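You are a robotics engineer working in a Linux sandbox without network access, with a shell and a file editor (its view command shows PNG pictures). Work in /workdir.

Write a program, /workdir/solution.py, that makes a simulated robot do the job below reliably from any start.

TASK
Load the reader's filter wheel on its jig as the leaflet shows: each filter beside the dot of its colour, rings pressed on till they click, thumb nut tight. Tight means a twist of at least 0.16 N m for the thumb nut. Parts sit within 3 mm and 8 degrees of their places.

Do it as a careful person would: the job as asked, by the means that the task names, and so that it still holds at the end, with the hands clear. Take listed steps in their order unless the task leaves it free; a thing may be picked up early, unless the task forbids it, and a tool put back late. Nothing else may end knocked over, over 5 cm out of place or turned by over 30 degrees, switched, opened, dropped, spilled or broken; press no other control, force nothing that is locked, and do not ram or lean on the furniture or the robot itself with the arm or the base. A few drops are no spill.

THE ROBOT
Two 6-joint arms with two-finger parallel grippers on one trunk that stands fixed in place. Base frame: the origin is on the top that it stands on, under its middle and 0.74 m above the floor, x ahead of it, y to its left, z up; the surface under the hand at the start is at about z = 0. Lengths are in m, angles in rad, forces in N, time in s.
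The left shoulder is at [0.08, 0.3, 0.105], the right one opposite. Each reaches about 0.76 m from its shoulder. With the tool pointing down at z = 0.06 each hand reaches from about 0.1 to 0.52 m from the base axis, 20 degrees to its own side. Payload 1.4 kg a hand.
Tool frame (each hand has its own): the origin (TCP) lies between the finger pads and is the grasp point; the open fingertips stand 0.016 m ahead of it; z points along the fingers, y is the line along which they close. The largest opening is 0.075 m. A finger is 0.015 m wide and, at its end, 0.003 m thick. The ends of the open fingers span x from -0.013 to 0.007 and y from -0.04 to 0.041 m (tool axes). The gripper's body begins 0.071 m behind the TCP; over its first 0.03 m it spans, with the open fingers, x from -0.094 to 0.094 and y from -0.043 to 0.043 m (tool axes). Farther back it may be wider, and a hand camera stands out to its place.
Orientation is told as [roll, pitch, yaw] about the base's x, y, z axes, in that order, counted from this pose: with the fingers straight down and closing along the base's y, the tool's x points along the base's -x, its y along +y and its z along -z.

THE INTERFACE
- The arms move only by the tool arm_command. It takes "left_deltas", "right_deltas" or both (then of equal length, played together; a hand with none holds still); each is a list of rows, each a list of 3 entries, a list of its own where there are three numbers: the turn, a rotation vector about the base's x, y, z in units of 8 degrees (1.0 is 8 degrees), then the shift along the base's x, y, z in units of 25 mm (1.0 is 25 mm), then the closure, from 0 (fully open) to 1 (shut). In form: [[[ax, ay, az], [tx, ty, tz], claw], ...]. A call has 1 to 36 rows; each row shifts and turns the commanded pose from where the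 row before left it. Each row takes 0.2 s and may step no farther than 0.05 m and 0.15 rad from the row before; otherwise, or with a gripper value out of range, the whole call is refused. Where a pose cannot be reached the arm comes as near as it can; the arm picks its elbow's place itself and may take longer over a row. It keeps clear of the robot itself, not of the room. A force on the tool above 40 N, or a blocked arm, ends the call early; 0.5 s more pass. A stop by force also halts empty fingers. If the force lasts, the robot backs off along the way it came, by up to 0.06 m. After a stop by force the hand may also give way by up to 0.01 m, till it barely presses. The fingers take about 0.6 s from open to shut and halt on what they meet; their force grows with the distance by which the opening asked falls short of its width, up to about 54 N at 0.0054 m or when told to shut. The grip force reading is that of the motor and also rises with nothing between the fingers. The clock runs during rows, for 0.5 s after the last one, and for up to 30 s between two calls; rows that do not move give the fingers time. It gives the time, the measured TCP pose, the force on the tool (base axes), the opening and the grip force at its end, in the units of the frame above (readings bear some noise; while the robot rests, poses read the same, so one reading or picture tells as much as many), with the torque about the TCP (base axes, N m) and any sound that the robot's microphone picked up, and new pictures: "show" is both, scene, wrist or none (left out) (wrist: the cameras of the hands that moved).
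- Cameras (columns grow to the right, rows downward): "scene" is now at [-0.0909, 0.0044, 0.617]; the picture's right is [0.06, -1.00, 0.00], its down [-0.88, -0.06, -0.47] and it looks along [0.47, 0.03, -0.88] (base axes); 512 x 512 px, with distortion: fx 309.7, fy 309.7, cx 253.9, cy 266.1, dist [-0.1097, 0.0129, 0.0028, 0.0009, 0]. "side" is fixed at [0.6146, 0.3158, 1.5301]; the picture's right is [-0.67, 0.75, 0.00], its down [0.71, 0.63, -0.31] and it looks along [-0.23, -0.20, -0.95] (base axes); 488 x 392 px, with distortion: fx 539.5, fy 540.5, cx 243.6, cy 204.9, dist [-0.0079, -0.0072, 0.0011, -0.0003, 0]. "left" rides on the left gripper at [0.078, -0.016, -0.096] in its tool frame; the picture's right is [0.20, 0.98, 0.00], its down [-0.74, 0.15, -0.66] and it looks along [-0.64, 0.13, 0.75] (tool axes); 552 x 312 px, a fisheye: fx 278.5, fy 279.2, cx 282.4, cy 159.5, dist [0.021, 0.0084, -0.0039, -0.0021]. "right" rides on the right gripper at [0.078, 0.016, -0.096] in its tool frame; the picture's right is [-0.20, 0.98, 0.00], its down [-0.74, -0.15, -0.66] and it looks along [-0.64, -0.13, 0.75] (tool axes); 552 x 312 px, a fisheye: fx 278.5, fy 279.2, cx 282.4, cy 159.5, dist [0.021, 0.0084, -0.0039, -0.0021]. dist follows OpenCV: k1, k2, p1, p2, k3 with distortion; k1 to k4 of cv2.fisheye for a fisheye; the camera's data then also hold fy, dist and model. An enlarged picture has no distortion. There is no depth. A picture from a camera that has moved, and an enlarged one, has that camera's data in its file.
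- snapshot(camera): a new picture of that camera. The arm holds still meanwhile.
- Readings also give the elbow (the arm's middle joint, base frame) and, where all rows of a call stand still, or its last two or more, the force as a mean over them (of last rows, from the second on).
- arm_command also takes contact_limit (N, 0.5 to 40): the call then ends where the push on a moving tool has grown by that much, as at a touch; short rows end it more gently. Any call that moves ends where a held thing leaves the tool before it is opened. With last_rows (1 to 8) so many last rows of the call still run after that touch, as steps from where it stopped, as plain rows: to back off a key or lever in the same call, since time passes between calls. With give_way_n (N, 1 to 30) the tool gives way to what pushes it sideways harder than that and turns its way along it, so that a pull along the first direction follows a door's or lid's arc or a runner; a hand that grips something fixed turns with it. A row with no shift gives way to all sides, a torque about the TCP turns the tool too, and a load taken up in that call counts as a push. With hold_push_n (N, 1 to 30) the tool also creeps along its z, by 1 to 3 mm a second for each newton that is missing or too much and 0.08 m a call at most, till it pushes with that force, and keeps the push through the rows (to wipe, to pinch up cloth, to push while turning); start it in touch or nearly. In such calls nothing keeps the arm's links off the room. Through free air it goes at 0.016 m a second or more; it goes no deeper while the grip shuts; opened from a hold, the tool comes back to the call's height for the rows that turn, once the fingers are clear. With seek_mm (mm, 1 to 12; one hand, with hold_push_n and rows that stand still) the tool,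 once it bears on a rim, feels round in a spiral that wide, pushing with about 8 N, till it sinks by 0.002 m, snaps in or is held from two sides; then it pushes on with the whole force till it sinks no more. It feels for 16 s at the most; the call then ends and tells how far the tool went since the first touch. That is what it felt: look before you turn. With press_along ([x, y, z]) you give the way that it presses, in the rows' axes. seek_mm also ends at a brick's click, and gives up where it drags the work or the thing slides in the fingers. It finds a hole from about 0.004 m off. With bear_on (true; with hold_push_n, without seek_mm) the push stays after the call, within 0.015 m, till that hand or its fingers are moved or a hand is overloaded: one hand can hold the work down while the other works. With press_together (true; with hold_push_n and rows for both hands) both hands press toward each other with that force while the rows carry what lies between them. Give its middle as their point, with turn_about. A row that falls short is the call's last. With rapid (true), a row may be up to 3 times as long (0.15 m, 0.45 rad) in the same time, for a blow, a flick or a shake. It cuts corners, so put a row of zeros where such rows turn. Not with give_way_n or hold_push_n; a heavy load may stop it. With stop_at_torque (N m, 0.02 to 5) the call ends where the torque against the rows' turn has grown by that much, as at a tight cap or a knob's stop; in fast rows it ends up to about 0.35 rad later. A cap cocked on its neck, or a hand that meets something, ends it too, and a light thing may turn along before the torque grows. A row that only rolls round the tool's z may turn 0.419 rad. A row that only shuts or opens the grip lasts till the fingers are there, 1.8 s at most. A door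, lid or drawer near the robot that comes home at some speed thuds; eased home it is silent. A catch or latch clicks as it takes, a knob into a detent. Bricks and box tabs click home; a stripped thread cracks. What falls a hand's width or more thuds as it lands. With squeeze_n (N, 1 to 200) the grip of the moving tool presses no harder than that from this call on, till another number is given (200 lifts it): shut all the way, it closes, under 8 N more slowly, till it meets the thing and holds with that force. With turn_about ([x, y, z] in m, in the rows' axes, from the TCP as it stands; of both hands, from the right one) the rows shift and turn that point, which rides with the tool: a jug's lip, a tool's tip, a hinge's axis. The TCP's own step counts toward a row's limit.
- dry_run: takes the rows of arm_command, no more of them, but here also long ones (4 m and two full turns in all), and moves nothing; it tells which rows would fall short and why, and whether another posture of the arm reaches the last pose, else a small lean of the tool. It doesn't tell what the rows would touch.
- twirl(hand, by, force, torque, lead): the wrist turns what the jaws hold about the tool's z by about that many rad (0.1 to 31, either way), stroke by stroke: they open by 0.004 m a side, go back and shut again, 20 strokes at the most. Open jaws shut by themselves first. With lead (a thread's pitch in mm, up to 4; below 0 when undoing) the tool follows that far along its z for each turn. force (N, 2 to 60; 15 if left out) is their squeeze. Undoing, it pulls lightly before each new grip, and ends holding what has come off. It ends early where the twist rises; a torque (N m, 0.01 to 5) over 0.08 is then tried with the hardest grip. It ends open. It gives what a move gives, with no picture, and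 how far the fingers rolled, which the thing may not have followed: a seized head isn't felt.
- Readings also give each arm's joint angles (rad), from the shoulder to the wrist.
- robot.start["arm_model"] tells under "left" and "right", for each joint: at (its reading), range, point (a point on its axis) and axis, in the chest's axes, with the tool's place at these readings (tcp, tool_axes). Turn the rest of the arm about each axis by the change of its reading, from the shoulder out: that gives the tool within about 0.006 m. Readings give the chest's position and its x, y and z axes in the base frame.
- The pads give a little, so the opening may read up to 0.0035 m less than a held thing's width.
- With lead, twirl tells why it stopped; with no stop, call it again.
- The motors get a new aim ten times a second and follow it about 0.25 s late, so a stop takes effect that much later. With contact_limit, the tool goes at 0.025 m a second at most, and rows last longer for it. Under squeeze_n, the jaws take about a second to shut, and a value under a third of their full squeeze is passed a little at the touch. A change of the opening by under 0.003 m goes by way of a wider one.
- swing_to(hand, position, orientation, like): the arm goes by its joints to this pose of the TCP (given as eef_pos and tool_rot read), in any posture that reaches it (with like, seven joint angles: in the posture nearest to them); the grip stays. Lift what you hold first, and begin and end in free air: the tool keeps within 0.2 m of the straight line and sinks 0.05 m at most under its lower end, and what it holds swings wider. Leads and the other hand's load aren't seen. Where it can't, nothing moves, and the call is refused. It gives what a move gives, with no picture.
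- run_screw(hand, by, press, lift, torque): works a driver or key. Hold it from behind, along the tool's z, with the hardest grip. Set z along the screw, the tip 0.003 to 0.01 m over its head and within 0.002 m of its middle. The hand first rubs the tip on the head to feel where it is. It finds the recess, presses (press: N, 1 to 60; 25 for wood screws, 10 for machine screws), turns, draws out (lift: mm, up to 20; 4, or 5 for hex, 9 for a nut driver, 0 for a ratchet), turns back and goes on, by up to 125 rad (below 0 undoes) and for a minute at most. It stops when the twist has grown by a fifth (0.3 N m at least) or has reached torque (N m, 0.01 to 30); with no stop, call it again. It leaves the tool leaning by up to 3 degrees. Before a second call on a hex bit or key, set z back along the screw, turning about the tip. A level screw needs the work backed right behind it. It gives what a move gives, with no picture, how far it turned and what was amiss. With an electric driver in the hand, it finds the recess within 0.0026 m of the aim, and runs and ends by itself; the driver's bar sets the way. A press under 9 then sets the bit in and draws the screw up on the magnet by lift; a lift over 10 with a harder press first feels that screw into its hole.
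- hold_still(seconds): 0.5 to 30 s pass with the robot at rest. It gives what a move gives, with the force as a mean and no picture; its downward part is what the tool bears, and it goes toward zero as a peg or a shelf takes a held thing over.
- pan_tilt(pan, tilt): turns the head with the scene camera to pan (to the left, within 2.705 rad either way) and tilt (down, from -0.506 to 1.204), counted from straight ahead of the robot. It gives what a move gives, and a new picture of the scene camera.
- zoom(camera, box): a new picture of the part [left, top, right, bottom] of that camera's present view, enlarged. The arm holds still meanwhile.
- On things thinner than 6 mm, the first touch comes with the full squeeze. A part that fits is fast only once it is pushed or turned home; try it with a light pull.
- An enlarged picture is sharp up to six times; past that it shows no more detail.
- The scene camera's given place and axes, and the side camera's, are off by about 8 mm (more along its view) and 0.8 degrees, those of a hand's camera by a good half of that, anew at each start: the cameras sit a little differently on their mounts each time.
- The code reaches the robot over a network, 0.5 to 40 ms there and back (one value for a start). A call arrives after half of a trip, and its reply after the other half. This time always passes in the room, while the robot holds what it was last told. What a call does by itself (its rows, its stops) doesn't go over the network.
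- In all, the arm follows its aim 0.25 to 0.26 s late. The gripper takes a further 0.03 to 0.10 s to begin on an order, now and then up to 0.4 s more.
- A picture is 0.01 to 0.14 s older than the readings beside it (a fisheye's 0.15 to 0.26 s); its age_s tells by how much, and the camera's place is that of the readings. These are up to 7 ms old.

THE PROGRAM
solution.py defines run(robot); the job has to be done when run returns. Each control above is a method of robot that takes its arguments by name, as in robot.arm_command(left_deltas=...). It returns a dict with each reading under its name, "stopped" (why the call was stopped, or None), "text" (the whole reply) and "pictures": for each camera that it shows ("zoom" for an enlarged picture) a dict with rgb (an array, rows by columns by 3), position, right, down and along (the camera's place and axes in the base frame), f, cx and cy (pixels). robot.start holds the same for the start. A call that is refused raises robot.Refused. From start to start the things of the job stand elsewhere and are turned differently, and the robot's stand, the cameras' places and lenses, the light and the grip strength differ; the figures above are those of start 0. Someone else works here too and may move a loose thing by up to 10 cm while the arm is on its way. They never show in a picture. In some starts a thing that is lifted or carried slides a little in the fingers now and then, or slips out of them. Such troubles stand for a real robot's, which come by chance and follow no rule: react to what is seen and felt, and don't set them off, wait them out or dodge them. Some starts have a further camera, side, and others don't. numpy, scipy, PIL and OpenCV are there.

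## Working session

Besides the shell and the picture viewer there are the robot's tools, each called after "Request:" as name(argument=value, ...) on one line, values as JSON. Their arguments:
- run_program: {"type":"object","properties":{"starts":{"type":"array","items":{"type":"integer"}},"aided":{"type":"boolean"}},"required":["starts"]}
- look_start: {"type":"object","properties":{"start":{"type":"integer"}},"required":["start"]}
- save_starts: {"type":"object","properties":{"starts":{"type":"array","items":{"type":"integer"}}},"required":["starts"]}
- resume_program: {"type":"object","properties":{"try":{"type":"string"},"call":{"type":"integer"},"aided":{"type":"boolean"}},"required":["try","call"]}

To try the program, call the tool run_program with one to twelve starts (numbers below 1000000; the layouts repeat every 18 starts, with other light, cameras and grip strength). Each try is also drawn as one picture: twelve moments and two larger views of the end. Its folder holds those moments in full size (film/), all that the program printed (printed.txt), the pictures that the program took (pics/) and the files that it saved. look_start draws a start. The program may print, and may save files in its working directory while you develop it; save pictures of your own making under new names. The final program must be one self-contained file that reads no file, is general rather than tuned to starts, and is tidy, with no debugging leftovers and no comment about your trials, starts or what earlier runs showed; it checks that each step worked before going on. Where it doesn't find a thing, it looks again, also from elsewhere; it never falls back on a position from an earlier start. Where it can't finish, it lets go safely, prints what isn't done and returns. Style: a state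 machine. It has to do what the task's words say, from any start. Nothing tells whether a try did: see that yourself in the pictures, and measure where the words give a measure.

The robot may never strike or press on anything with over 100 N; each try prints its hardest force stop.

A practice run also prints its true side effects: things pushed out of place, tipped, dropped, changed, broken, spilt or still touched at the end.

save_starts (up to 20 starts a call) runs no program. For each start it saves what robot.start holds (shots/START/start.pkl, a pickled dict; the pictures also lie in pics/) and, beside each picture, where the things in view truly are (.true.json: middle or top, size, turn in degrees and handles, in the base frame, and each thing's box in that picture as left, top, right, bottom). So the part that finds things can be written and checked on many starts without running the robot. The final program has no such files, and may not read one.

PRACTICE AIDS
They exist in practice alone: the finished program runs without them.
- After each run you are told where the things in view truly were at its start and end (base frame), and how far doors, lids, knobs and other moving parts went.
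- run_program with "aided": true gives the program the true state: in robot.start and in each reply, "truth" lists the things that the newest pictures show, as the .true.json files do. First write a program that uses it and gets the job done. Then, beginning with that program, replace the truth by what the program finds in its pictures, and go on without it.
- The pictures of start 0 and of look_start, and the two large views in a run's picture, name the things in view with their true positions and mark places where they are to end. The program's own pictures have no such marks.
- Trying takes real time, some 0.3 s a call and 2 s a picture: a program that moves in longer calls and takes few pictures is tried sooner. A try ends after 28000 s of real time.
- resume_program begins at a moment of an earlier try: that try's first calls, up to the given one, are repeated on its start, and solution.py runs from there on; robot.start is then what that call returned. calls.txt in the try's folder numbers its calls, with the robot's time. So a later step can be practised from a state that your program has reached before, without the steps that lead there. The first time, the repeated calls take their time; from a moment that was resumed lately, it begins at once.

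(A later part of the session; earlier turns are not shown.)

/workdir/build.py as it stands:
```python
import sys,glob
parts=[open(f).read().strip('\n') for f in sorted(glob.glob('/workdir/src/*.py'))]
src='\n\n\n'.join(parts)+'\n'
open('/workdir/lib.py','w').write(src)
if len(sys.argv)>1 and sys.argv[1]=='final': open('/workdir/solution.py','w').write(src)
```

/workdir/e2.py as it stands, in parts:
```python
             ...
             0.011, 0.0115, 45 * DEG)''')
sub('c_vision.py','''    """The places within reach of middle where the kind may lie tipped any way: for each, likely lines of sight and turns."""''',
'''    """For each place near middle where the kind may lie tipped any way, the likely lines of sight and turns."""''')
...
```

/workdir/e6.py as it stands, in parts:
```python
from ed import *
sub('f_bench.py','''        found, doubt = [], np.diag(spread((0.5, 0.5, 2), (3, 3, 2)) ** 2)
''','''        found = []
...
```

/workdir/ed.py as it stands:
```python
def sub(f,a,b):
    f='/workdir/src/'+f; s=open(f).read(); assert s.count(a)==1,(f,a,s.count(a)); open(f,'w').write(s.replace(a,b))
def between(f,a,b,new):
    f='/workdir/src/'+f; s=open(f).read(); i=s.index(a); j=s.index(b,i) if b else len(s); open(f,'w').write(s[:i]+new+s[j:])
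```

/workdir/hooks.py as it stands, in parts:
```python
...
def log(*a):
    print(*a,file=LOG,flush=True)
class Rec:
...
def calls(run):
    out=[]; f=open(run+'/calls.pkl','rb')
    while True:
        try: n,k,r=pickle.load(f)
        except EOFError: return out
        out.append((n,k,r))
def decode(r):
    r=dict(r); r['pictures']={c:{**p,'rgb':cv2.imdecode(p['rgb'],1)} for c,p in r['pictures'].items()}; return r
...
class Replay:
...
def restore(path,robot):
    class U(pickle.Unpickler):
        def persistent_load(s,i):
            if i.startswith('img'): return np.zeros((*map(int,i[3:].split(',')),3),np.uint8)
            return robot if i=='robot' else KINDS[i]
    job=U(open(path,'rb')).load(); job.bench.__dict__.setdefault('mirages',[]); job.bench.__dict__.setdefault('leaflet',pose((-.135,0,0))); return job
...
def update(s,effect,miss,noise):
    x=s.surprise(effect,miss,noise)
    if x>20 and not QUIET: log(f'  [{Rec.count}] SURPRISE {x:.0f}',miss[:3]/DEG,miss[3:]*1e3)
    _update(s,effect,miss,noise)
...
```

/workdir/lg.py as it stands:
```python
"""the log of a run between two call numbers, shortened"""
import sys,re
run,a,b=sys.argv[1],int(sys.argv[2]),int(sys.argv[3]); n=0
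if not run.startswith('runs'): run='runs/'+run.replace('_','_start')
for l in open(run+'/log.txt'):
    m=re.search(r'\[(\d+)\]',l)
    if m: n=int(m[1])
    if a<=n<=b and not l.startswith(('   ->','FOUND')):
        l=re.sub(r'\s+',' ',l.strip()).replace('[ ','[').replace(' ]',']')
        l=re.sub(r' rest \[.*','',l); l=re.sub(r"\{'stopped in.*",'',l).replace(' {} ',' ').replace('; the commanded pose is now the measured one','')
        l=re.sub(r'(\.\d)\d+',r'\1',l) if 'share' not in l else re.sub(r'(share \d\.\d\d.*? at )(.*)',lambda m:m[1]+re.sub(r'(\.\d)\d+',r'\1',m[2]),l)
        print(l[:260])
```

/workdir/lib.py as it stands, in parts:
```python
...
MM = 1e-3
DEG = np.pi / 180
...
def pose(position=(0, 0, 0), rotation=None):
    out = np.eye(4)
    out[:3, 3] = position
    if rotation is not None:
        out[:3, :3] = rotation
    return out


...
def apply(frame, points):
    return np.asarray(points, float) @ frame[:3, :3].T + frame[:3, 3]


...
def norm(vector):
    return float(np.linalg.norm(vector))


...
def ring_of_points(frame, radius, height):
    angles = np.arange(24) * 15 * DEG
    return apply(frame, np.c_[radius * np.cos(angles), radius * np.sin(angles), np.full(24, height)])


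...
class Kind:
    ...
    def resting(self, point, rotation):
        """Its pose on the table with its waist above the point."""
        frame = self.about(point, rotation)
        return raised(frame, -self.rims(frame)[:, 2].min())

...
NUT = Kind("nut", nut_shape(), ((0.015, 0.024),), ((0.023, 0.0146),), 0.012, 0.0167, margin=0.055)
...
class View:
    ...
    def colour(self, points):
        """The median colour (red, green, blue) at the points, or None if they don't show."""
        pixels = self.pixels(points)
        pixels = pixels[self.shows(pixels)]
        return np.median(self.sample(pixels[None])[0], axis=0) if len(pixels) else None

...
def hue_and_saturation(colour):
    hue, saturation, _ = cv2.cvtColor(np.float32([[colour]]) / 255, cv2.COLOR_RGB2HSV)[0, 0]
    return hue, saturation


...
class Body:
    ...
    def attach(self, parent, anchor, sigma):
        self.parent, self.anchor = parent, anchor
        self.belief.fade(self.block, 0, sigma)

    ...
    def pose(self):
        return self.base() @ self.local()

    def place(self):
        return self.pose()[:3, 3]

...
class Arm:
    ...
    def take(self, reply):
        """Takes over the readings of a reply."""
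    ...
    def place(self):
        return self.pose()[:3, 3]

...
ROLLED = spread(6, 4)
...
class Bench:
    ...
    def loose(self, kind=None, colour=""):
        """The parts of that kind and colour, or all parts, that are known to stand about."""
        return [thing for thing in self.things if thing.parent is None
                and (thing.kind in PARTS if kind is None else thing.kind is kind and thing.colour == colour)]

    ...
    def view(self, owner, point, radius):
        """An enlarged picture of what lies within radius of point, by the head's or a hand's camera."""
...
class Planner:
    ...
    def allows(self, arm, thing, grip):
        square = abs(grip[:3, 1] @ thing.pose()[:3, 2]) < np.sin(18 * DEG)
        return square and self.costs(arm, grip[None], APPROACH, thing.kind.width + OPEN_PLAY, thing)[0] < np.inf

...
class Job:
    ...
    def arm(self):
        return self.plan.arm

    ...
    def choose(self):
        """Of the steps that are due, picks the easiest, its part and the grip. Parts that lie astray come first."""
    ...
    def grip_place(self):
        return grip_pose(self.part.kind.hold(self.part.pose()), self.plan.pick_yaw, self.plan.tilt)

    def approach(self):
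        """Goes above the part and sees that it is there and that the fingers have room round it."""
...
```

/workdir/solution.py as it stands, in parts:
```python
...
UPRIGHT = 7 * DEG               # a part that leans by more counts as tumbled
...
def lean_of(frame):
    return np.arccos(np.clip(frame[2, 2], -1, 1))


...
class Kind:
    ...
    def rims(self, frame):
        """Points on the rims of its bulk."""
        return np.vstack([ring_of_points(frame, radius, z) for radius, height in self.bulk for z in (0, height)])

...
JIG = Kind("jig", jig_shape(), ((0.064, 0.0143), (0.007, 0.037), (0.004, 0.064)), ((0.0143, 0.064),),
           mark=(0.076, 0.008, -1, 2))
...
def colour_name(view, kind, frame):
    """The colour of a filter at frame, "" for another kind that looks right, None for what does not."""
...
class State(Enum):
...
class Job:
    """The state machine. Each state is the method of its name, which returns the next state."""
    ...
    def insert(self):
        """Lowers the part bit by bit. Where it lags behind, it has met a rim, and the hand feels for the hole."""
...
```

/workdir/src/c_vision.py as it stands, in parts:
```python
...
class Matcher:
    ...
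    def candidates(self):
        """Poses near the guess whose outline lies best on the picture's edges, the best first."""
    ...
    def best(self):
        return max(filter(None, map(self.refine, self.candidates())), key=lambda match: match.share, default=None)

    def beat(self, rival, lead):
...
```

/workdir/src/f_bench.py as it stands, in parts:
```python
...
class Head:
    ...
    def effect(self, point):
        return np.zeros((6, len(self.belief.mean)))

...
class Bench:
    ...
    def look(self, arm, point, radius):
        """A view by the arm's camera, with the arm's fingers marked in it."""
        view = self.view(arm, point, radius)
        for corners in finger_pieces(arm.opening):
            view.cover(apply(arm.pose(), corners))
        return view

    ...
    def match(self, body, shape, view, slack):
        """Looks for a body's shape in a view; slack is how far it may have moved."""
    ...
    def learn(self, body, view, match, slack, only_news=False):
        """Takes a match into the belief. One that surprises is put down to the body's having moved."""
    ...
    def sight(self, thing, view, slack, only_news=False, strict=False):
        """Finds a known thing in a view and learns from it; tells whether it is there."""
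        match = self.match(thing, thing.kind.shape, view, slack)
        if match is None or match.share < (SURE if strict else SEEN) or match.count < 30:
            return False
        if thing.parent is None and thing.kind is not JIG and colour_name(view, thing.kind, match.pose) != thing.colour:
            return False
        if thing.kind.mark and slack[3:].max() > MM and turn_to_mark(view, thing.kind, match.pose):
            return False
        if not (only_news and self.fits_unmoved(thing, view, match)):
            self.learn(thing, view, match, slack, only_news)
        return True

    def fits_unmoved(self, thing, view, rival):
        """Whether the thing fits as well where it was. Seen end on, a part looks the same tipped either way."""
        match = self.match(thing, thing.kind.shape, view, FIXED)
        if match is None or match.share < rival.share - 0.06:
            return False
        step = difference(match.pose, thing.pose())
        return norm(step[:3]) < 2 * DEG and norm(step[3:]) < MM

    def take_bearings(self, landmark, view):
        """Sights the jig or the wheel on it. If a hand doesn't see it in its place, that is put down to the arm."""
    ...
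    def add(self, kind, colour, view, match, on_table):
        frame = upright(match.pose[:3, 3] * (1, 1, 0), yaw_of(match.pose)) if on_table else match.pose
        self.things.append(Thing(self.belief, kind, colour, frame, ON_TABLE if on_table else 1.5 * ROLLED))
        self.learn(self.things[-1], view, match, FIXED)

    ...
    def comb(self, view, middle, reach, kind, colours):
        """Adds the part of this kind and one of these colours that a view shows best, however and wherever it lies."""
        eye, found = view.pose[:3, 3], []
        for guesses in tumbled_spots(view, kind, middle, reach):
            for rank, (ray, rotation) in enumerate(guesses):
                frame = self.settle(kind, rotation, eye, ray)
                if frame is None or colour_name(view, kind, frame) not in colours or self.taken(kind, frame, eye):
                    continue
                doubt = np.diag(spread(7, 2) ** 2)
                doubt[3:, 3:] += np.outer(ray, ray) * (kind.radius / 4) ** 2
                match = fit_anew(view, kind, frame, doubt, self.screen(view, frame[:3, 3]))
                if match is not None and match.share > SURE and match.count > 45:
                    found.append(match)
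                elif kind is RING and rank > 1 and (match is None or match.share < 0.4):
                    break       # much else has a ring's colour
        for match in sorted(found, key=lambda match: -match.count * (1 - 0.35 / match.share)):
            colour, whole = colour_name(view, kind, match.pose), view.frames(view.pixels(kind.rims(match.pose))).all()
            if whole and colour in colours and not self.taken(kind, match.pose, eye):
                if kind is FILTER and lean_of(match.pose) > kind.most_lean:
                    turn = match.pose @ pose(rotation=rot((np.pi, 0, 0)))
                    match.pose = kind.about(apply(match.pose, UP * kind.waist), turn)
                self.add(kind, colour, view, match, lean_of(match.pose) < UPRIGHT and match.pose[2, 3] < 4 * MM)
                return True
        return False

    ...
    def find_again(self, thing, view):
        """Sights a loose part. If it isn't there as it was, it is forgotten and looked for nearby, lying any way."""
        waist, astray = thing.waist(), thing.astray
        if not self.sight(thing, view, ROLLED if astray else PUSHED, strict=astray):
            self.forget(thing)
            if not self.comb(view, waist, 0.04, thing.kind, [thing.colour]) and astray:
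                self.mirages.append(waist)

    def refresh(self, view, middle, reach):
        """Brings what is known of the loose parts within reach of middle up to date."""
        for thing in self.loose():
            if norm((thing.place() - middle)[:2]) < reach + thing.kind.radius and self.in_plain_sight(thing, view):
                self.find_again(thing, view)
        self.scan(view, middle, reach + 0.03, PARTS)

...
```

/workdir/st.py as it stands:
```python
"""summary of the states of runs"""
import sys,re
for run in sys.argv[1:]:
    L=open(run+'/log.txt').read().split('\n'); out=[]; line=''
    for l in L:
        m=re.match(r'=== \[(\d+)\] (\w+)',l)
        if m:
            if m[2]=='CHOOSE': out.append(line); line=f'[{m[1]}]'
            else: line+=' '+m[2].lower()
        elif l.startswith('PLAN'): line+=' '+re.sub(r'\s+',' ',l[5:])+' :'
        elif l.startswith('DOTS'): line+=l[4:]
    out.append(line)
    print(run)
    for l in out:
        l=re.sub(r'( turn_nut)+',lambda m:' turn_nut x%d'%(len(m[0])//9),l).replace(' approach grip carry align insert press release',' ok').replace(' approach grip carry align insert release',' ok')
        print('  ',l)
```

View /workdir/tmp/a.png

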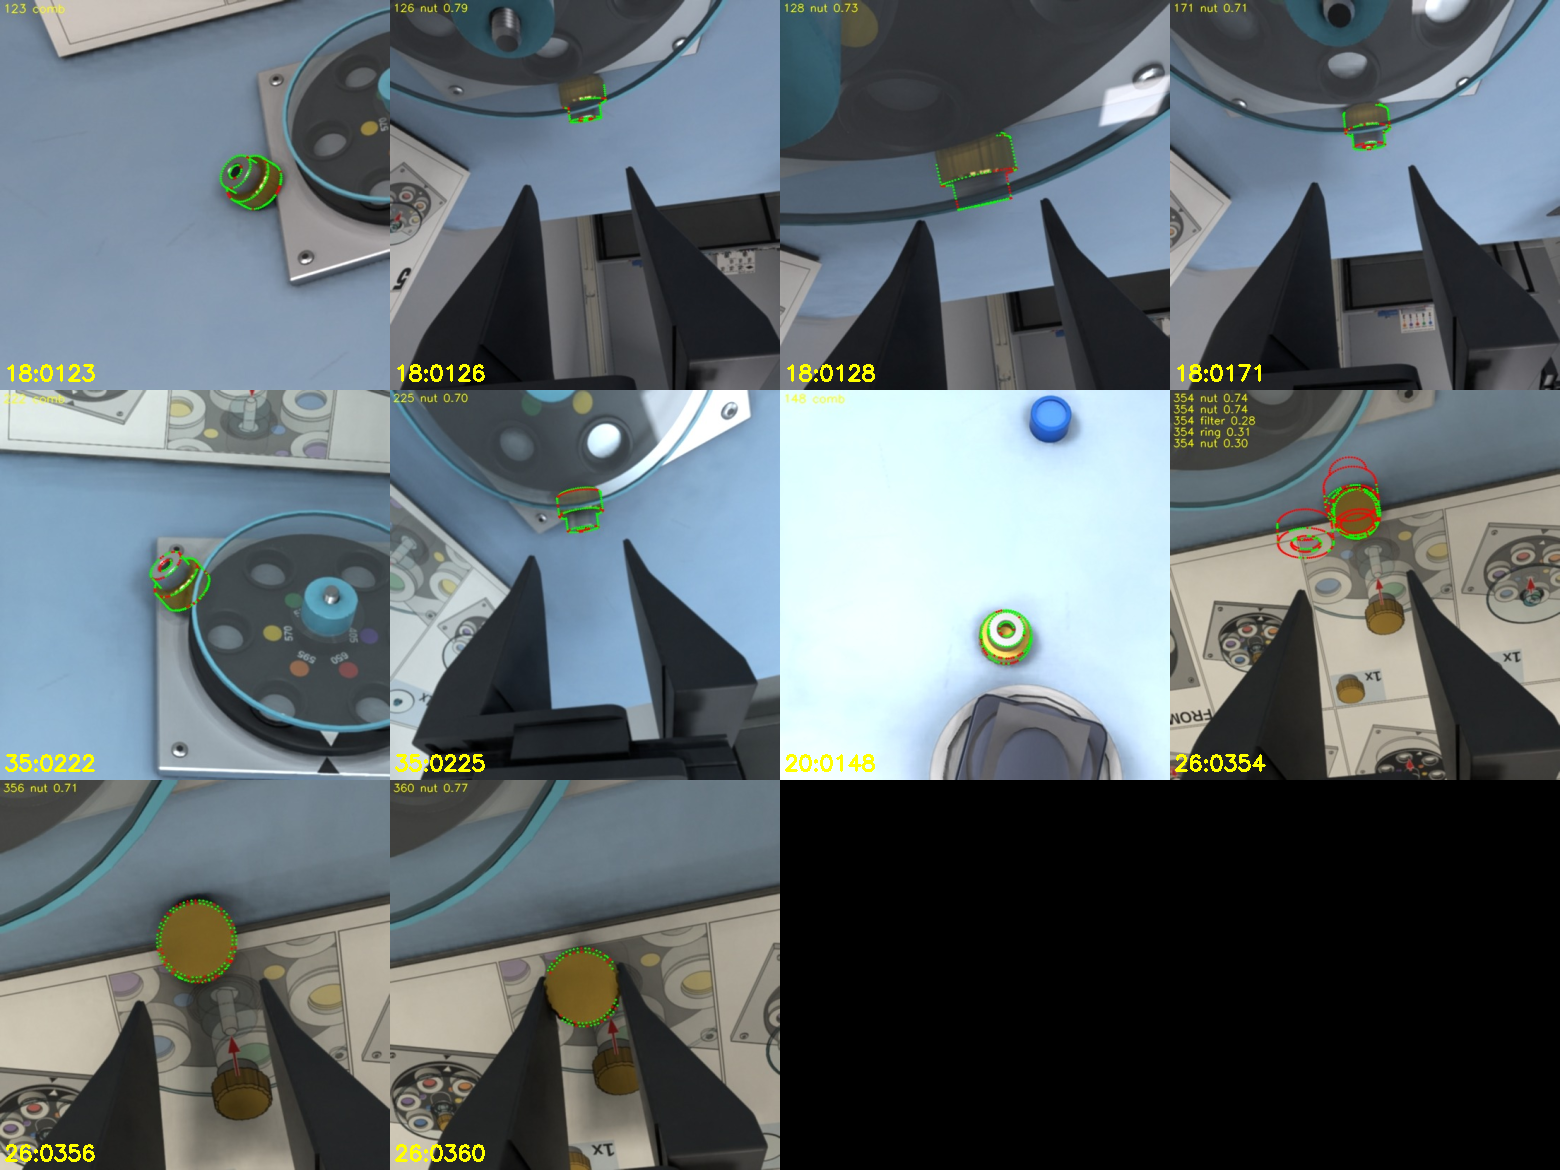

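```bash
cd /workdir && cat > nc.py <<'E'
from hooks import *
import hooks; hooks.QUIET=True; hooks.DRAW=False; hooks.LOG=open('/dev/null','w')
import lib
cn=lib.colour_name
def spy(view,kind,frame):
    r=cn(view,kind,frame)
    if kind is NUT and r is None and not spy.n:
        p=ring_of_points(frame,kind.radius-2*MM,kind.waist); p=p[np.argsort(np.linalg.norm(p-view.pose[:3,3],axis=1))[:10]]; c=view.colour(p); print('   rejected',Rec.count,c,hue_and_saturation(c)); spy.n=1
    return r
lib.colour_name=spy
for s,n in ((18,168),(35,222)):
    run=f'runs/052_start{s}'; rp=Replay(run); rp.n=n; job=restore(f'{run}/ck{n}.pkl',rp); spy.n=0
    try: job.choose(); print(s,job.approach())
    except Done as e: print(s,'done',e)
run='runs/052_start20'; job=restore(f'{run}/ck148.pkl',Replay(run)); t=job.bench.loose(NUT)[0]
t.attach(None,NUT.resting(np.array([.083,.03,0]),t.pose()[:3,:3]),ROLLED); print(job.choose(),job.plan.cost,job.plan.arm.side,job.plan.tilt/DEG,job.plan.pick_yaw/DEG)
E
python3 nc.py
```

```text
   rejected 171 [74.17 69.35 53.29] (np.float32(46.15685), np.float32(0.28143778))
18 State.CHOOSE
   rejected 225 [66.72 72.91 63.82] (np.float32(100.892426), np.float32(0.12463099))
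35 State.CHOOSE
State.APPROACH 10.294959181081428 left 44.0 -160.0
```

```bash
cd /workdir && python3 - <<'E'
from ed import *
sub('f_bench.py','''        if thing.parent is None and thing.kind is not JIG and colour_name(view, thing.kind, match.pose) != thing.colour:
            return False
''','''        # A nut that has fallen may lie behind the cover, which dulls its colour.
        by_colour = thing.parent is None and thing.kind is not JIG and not (thing.kind is NUT and thing.astray)
        if by_colour and colour_name(view, thing.kind, match.pose) != thing.colour:
            return False
''')
sub('f_bench.py','''                self.add(kind, colour, view, match, lean_of(match.pose) < UPRIGHT and match.pose[2, 3] < 4 * MM)
''','''                # In glare a part looks smaller, and so farther off than the table.
                sunk, way = -kind.rims(match.pose)[:, 2].min(), eye - match.pose[:3, 3]
                if sunk > 6 * MM:
                    match.pose, match.rest = pose(way * sunk / way[2]) @ match.pose, np.zeros(6)
                self.add(kind, colour, view, match, lean_of(match.pose) < UPRIGHT and match.pose[2, 3] < 4 * MM)
''')
E
python3 build.py; awk 'length>120' src/*.py; python3 nc.py
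cat > res.py <<'E'
import sys
sys.path.insert(0,'/workdir')
from hooks import *
def run(robot):
    carry=Job.carry
    def c(s): print('in hand, upright'); return State.END
    Job.carry=c
    log("RESUMED",N); robot=Rec(robot); robot.n=Rec.count=N
    job=restore(f'/workdir/runs/{RUN}/ck{N}.pkl',robot); job.searches=2; job.run(State[STATE])
E
(cat res.py; echo "RUN,N,STATE='052_start18',123,'CHOOSE'") > solution.py
```

```text
18 State.RECOVER
35 State.RECOVER
State.APPROACH 10.294959181081428 left 44.0 -160.0
```

Request:
resume_program(try="052_start18", call=123)

```text
start 18: the program ran to its end; ended at 804 s after 230 calls; force stops 0; side effects: none; picture: runs/053_start18/film.png
truly, at the start (base frame, m): filter wheel middle [0.215, 0.226, 0.013], turned -70.0 degrees; purple filter middle [0.323, -0.171, 0.009], turned -94.0 degrees; blue filter middle [0.172, 0.016, 0.009], turned -176.0 degrees; green filter middle [0.301, -0.293, 0.009], turned -134.0 degrees; yellow filter middle [0.296, -0.218, 0.009], turned -156.0 degrees; orange filter middle [0.179, -0.111, 0.009], turned -31.0 degrees; red filter middle [0.209, -0.055, 0.009], turned -135.0 degrees; dust cover middle [0.475, 0.35, 0.009], turned 66.0 degrees; retaining ring middle [0.406, -0.138, 0.008], turned -6.0 degrees; retaining ring middle [0.397, -0.203, 0.008], turned -101.0 degrees; retaining ring middle [0.416, -0.308, 0.008], turned -70.0 degrees; retaining ring middle [0.488, -0.029, 0.008], turned 19.0 degrees; retaining ring middle [0.466, -0.174, 0.008], turned -5.0 degrees; retaining ring middle [0.564, -0.239, 0.008], turned -28.0 degrees; thumb nut middle [0.479, 0.153, 0.012], turned -127.0 degrees; red sample tube middle [0.268, -0.431, 0.065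], turned -90.0 degrees
truly, at the end (base frame, m): filter wheel middle [0.387, 0.02, 0.027], turned -90.0 degrees; purple filter middle [0.323, -0.171, 0.009], turned -94.0 degrees; blue filter middle [0.172, 0.016, 0.009], turned -176.0 degrees; green filter middle [0.301, -0.293, 0.009], turned -134.0 degrees; yellow filter middle [0.296, -0.218, 0.009], turned -156.0 degrees; orange filter middle [0.179, -0.111, 0.009], turned -31.0 degrees; red filter middle [0.209, -0.055, 0.009], turned -135.0 degrees; dust cover middle [0.387, 0.019, 0.049], turned 17.0 degrees; retaining ring middle [0.406, -0.138, 0.008], turned -6.0 degrees; retaining ring middle [0.397, -0.203, 0.008], turned -101.0 degrees; retaining ring middle [0.416, -0.308, 0.008], turned -70.0 degrees; retaining ring middle [0.488, -0.029, 0.008], turned 19.0 degrees; retaining ring middle [0.466, -0.174, 0.008], turned -5.0 degrees; retaining ring middle [0.564, -0.239, 0.008], turned -28.0 degrees; thumb nut middle [0.379, 0.121, 0.016], turned 91.0 degrees; blue sample tube middle [0.268, -0.557, 0.065], turned -90.0 degrees
Not done: nut
```

```bash
cd /workdir && (cat res.py; echo "RUN,N,STATE='052_start35',222,'CHOOSE'") > solution.py
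```

```text
(no output)
```

Request:
resume_program(try="052_start35", call=222)

```text
start 35: the program ran to its end; ended at 541 s after 37 calls; force stops 0; side effects: wheel nut is still touched; picture: runs/054_start35/film.png
truly, at the start (base frame, m): filter wheel middle [0.17, 0.107, 0.013], turned -39.0 degrees; purple filter middle [0.192, -0.328, 0.009], turned -98.0 degrees; blue filter middle [0.231, -0.244, 0.009], turned 20.0 degrees; green filter middle [0.272, -0.373, 0.009], turned 10.0 degrees; yellow filter middle [0.151, -0.519, 0.009], turned -164.0 degrees; orange filter middle [0.146, -0.307, 0.009], turned -27.0 degrees; red filter middle [0.142, -0.201, 0.009], turned -76.0 degrees; dust cover middle [0.386, 0.181, 0.009], turned -117.0 degrees; retaining ring middle [0.23, -0.162, 0.008], turned 137.0 degrees; retaining ring middle [0.344, -0.339, 0.008], turned -74.0 degrees; retaining ring middle [0.439, -0.426, 0.008], turned 10.0 degrees; retaining ring middle [0.418, -0.279, 0.008], turned -25.0 degrees; retaining ring middle [0.347, -0.403, 0.008], turned -70.0 degrees; retaining ring middle [0.509, -0.498, 0.008], turned -155.0 degrees; thumb nut middle [0.409, 0.008, 0.012], turned -85.0 degrees; wheel leaflet middle [0.572, -0.152, 0.133], turned -93.0 degrees
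truly, at the end (base frame, m): filter wheel middle [0.337, -0.13, 0.027], turned -90.0 degrees; purple filter middle [0.192, -0.328, 0.009], turned -98.0 degrees; blue filter middle [0.231, -0.244, 0.009], turned 20.0 degrees; green filter middle [0.272, -0.373, 0.009], turned 10.0 degrees; yellow filter middle [0.151, -0.519, 0.009], turned -164.0 degrees; orange filter middle [0.146, -0.307, 0.009], turned -27.0 degrees; red filter middle [0.142, -0.201, 0.009], turned -76.0 degrees; dust cover middle [0.337, -0.13, 0.049], turned -158.0 degrees; retaining ring middle [0.23, -0.162, 0.008], turned 137.0 degrees; retaining ring middle [0.344, -0.339, 0.008], turned -74.0 degrees; retaining ring middle [0.439, -0.426, 0.008], turned 10.0 degrees; retaining ring middle [0.418, -0.279, 0.008], turned -25.0 degrees; retaining ring middle [0.347, -0.403, 0.008], turned -70.0 degrees; retaining ring middle [0.509, -0.498, 0.008], turned -155.0 degrees; thumb nut middle [0.179, 0.037, 0.038], turned -125.0 degrees; wheel leaflet middle [0.572, -0.152, 0.133], turned -93.0 degrees
in hand, upright
Not done: nut
```

```bash
cd /workdir && (cat res.py; echo "RUN,N,STATE='052_start20',148,'SEARCH'") > solution.py
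```

```text
(no output)
```

Request:
resume_program(try="052_start20", call=148)

```text
start 20: the program ran to its end; ended at 571 s after 102 calls; force stops 0; side effects: none; picture: runs/055_start20/film.png
truly, at the start (base frame, m): filter wheel middle [0.227, 0.161, 0.013], turned 76.0 degrees; purple filter middle [0.302, -0.154, 0.009], turned -29.0 degrees; blue filter middle [0.225, 0.037, 0.009], turned -126.0 degrees; green filter middle [0.324, -0.314, 0.009], turned -68.0 degrees; yellow filter middle [0.224, -0.308, 0.009], turned -148.0 degrees; orange filter middle [0.139, -0.118, 0.009], turned 96.0 degrees; red filter middle [0.276, -0.093, 0.009], turned 175.0 degrees; dust cover middle [0.403, 0.338, 0.009], turned -90.0 degrees; retaining ring middle [0.376, -0.09, 0.008], turned -101.0 degrees; retaining ring middle [0.398, -0.198, 0.008], turned -109.0 degrees; retaining ring middle [0.312, -0.24, 0.008], turned 32.0 degrees; retaining ring middle [0.438, -0.123, 0.008], turned -83.0 degrees; retaining ring middle [0.511, -0.24, 0.008], turned -6.0 degrees; retaining ring middle [0.478, -0.361, 0.008], turned -76.0 degrees; thumb nut middle [0.362, 0.186, 0.012], turned -166.0 degrees; red sample tube middle [0.268, -0.431, 0.065], turned -90.0 degrees
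truly, at the end (base frame, m): filter wheel middle [0.387, 0.02, 0.027], turned -90.0 degrees; purple filter middle [0.302, -0.154, 0.009], turned -29.0 degrees; blue filter middle [0.225, 0.037, 0.009], turned -126.0 degrees; green filter middle [0.324, -0.314, 0.009], turned -68.0 degrees; yellow filter middle [0.224, -0.308, 0.009], turned -148.0 degrees; orange filter middle [0.139, -0.118, 0.009], turned 96.0 degrees; red filter middle [0.276, -0.093, 0.009], turned 175.0 degrees; dust cover middle [0.387, 0.02, 0.049], turned -140.0 degrees; retaining ring middle [0.376, -0.09, 0.008], turned -101.0 degrees; retaining ring middle [0.398, -0.198, 0.008], turned -109.0 degrees; retaining ring middle [0.312, -0.24, 0.008], turned 32.0 degrees; retaining ring middle [0.438, -0.123, 0.008], turned -83.0 degrees; retaining ring middle [0.511, -0.24, 0.008], turned -6.0 degrees; retaining ring middle [0.478, -0.361, 0.008], turned -76.0 degrees; thumb nut middle [0.081, 0.03, 0.012], turned -8.0 degrees; blue sample tube middle [0.268, -0.515, 0.065], turned -90.0 degrees
Not done: nut
```

```bash
cd /workdir && python3 build.py final; python3 st.py runs/05[3-5]_start* | cut -c1-200
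```

```text
runs/053_start18
   
   [123] nut <- nut [378.94 124.12 30.23] right lean 158 cost 8.23 tilt 32 pick 90 put None cpu 13.4 : approach
   [126] search comb
   [307] search comb
   [346] nut <- nut [381.4 124.22 28.6 ] right lean 158 cost 8.28 tilt 32 pick 90 put None cpu 15.4 : approach
   [349] finish
runs/054_start35
   
   [222] nut <- nut [373.29 -42.23 36.89] right lean 139 cost 9.61 tilt 8 pick 70 put None cpu 12.8 : approach grip set_down
   [237] nut <- nut [213.65 14.66 15. ] right lean 90 cost 3.25 tilt 44 pick -20 put None cpu 9.7 : approach grip set_down
   [251] nut <- nut [178.46 40.62 0. ] right cost 0.73 tilt 4 pick 70 put 50 cpu 1.2 : approach grip
runs/055_start20
    search comb
   [199] nut <- nut [81.96 28.39 24.57] right lean 178 cost 10.35 tilt -36 pick 0 put None cpu 12.4 : approach
   [202] search comb
   [243] nut <- nut [82.04 28.35 24.55] right lean 178 cost 10.48 tilt -36 pick -10 put None cpu 12.3 : approach
   [246] finish
```

```bash
cd /workdir && python3 lg.py 053_18 124 126 | cut -c1-180; python3 lg.py 053_18 347 349 | cut -c1-180; echo == 20; python3 lg.py 055_20 199 202 | cut -c1-180 | tail -12;  python3 lg.py 055_20 244 246 | cut -c1-180; python3 - <<'E'
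import cv2,numpy as np,glob
ims=[]
for r,n in (('053_start18',126),('053_start18',349),('055_start20',202),('055_start20',246)):
    fs=glob.glob(f'runs/{r}/ov/{n:04d}.jpg')
    im=cv2.imread(fs[0]) if fs else np.zeros((9,9,3),np.uint8); s=390/max(im.shape[:2]); im=cv2.resize(im,None,fx=s,fy=s,interpolation=cv2.INTER_AREA); o=np.zeros((390,390,3),np.uint8); o[:im.shape[0],:im.shape[1]]=im[:390,:390]; ims.append(o)
cv2.imwrite('tmp/a.png',np.hstack(ims))
E
```

```text
[125] t=264.7 right rows 49 at [377.8 67.4 95.6] yaw 90 lean 31.8 open 43.0 lag 1.0 0.2 F [2.1 1.6 0.5] M [-0.0, -0.0, 0.0]
[126] match nut share 0.87 n 19 at [372.0 105. 15.9] d [-14.4 6.3 1.6] [-6.8 -19.1 -14.2]
[126] comb nut at [379.0 117.8 14.7] cpu 1.9 nothing
=== [126] CHOOSE
=== [126] SEARCH
[348] t=788.4 right rows 49 at [380.2 67.2 92.5] yaw 90 lean 31.9 open 43.0 lag 1.0 0.2 F [2. 1.1 1.8] M [0.0, 0.0, 0.0]
[349] match nut share 0.80 n 17 at [372.3 105.8 15.7] d [-13.4 7.8 0.9] [-9.0 -18.3 -12.8]
[349] comb nut at [381.5 117.9 13.1] cpu 2.4 nothing
=== [349] CHOOSE
=== [349] FINISH nut
== 20
[199] comb nut at [106.1 52.3 10.] cpu 2.7 ('nut', array([82.2, 27.8 , 7.8]), 'lean 178 az -64')
=== [199] CHOOSE
PLAN nut <- nut [81.9 28.3 24.5] right lean 178 cost 10.3 tilt -36 pick 0 put None cpu 12.4
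=== [199] APPROACH nut
[201] t=414.2 right rows 52 at [138.9 26.7 90.9] yaw -3 lean 33.9 open 43.0 lag 1.4 0.3 F [0.4 0.2 1.3] M [-0.0, 0.0, -0.0]
[202] match nut share 0.94 n 124 at [84.5 13.9 19.1] d [-2.3 6.5 -0.2] [2.6 -14.4 -5.3]
[202] match nut share 0.89 n 119 at [83.6 28.7 17.4] d [0.8 2.4 0.2] [0.1 0.3 -1.8]
[202] match wheel share 0.28 n 79 at [-10.6 5.9 0.9] d [0. -0.0 1.2] [-0.6 1.5 0.9]
=== [202] CHOOSE
=== [202] SEARCH
[245] t=547.4 right rows 48 at [136.7 16.1 92.6] yaw -12 lean 35.3 open 43.0 lag 3.1 0.4 F [0.2 0. -0.8] M [-0.0, 0.0, -0.0]
[246] match nut share 0.84 n 122 at [82.3 29.6 17.1] d [0.9 3.9 -0.1] [0.3 1.2 -7.3]
[246] match nut share 0.82 n 118 at [83.2 28.5 18.5] d [0.4 2.0 -0.0] [-0.1 -0.0 -1.2]
[246] match wheel share 0.28 n 86 at [-13.0 12.6 -0.9] d [-0.0 0.1 1.3] [-1.0 0.2 -0.9]
=== [246] CHOOSE
=== [246] FINISH nut
```

```bash
cd /workdir && python3 - <<'E'
from ed import *
sub('c_vision.py','''        return max(filter(None, map(self.refine, self.candidates())), key=lambda match: match.share, default=None)
''','''        """The match that lies best on the edges. One that hides nearly all of its outline proves little."""
        matches = filter(None, map(self.refine, self.candidates()))
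        return max(matches, key=lambda match: match.share * min(match.count / 30, 1), default=None)
''')
sub('f_bench.py','''            self.learn(thing, view, match, slack, only_news)
        return True

    def fits_unmoved''','''            self.learn(thing, view, match, slack, only_news)
        if thing.parent is None and thing.astray:
            self.ground(thing)
        return True

    def ground(self, thing):
        """No part lies in the table. If one seems to, the camera that saw it is higher than believed."""
        sunk = -apply(thing.pose(), thing.kind.shape.points)[:, 2].min()
        if sunk > MM:
            self.belief.update(thing.effect(thing.place())[5:], np.array([sunk]), np.eye(1) * (0.3 * MM) ** 2)

    def fits_unmoved''')
E
python3 build.py; awk 'length>120' src/*.py
cat > nc.py <<'E'
from hooks import *
import hooks,sys; hooks.DRAW=False; hooks.LOG=sys.stdout
for run,off,n,k in (('053_start18',123,123,126),('053_start18',123,346,349),('055_start20',148,199,202),('055_start20',148,243,246)):
    run='runs/'+run; c=calls(run); job=restore(f'{run}/ck{n}.pkl',None); b=job.bench; hooks.LOG=open('/dev/null','w'); job.choose()
    arm=job.arm; arm.take(c[k-1-off][2]); hooks.LOG=sys.stdout
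    class R:
        def zoom(s,**kw): return decode(c[k-off][2])
    b.robot=R(); part=job.part; place=part.place(); a0=arm.place(); v=b.look(arm,place,.12); b.find_again(part,v); hooks.QUIET=True; b.refresh(v,place,.08); hooks.QUIET=False
    print(run,k,'known',part in b.things,part.place()*1e3,'arm moved',(arm.place()-a0)*1e3,'allowed',job.planner.allows(arm,part,job.grip_place()))
    if not job.planner.allows(arm,part,job.grip_place()): print(job.choose())
E
timeout 500 python3 nc.py | cut -c1-190
```

```text
  [0] match nut share 0.77 n 69 at [376.   121.64  19.61] d [-4.55  2.8  -0.25] [ -2.94  -2.48 -10.62] rest [ 0.01  0.18 -0.12]
runs/053_start18 126 known True [379.81 124.72  29.06] arm moved [2.45 0.88 6.92] allowed True
  [0] match nut share 0.80 n 18 at [371.56 104.47  17.22] d [-13.54   7.52   1.4 ] [ -9.84 -19.75 -11.37] rest [ 0.01 -1.23  0.88]
  [0] comb nut at [381.54 117.94  13.12] cpu 1.4 nothing
runs/053_start18 349 known False [381.4  124.22  28.6 ] arm moved [0. 0. 0.] allowed True
  [0] match nut share 0.94 n 124 at [83.93 13.97 19.19] d [-2.36  6.57 -0.22] [  1.97 -14.42  -5.38] rest [-0.02 -0.01 -0.12]
runs/055_start20 202 known True [79.73 22.88 25.02] arm moved [-3.2   5.16  5.1 ] allowed True
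  [0] match nut share 0.85 n 123 at [81.73 29.69 17.18] d [ 0.96  3.92 -0.12] [-0.31  1.34 -7.37] rest [-0.02 -0.   -0.11]
runs/055_start20 246 known True [82.25 28.26 24.27] arm moved [ 0.84 -1.69  5.69] allowed True
```

```bash
cd /workdir && python3 - <<'E'
from ed import *
sub('f_bench.py','''        sunk = -apply(thing.pose(), thing.kind.shape.points)[:, 2].min()
        if sunk > MM:
            self.belief.update(thing.effect(thing.place())[5:], np.array([sunk]), np.eye(1) * (0.3 * MM) ** 2)
''','''        lowest = min(apply(thing.pose(), thing.kind.shape.points), key=lambda point: point[2])
        if lowest[2] < -MM:
            self.belief.update(thing.effect(lowest)[5:], -lowest[2:], np.eye(1) * (0.3 * MM) ** 2)
''')
E
python3 build.py final; awk 'length>120' src/*.py; python3 unused.py; timeout 400 python3 nc.py | grep known | cut -c1-150; cp solution.py old/final056.py; cp -r src old/src056; python3 -c "import solution"
```

```text
unused local effect {'point'}
runs/053_start18 126 known True [379.81 124.72  29.06] arm moved [2.45 0.88 6.92] allowed True
runs/053_start18 349 known False [381.4  124.22  28.6 ] arm moved [0. 0. 0.] allowed True
runs/055_start20 202 known True [79.61 23.   25.32] arm moved [-3.3   5.15  5.32] allowed True
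runs/055_start20 246 known True [82.25 28.27 24.27] arm moved [ 0.8  -1.75  5.71] allowed True
```

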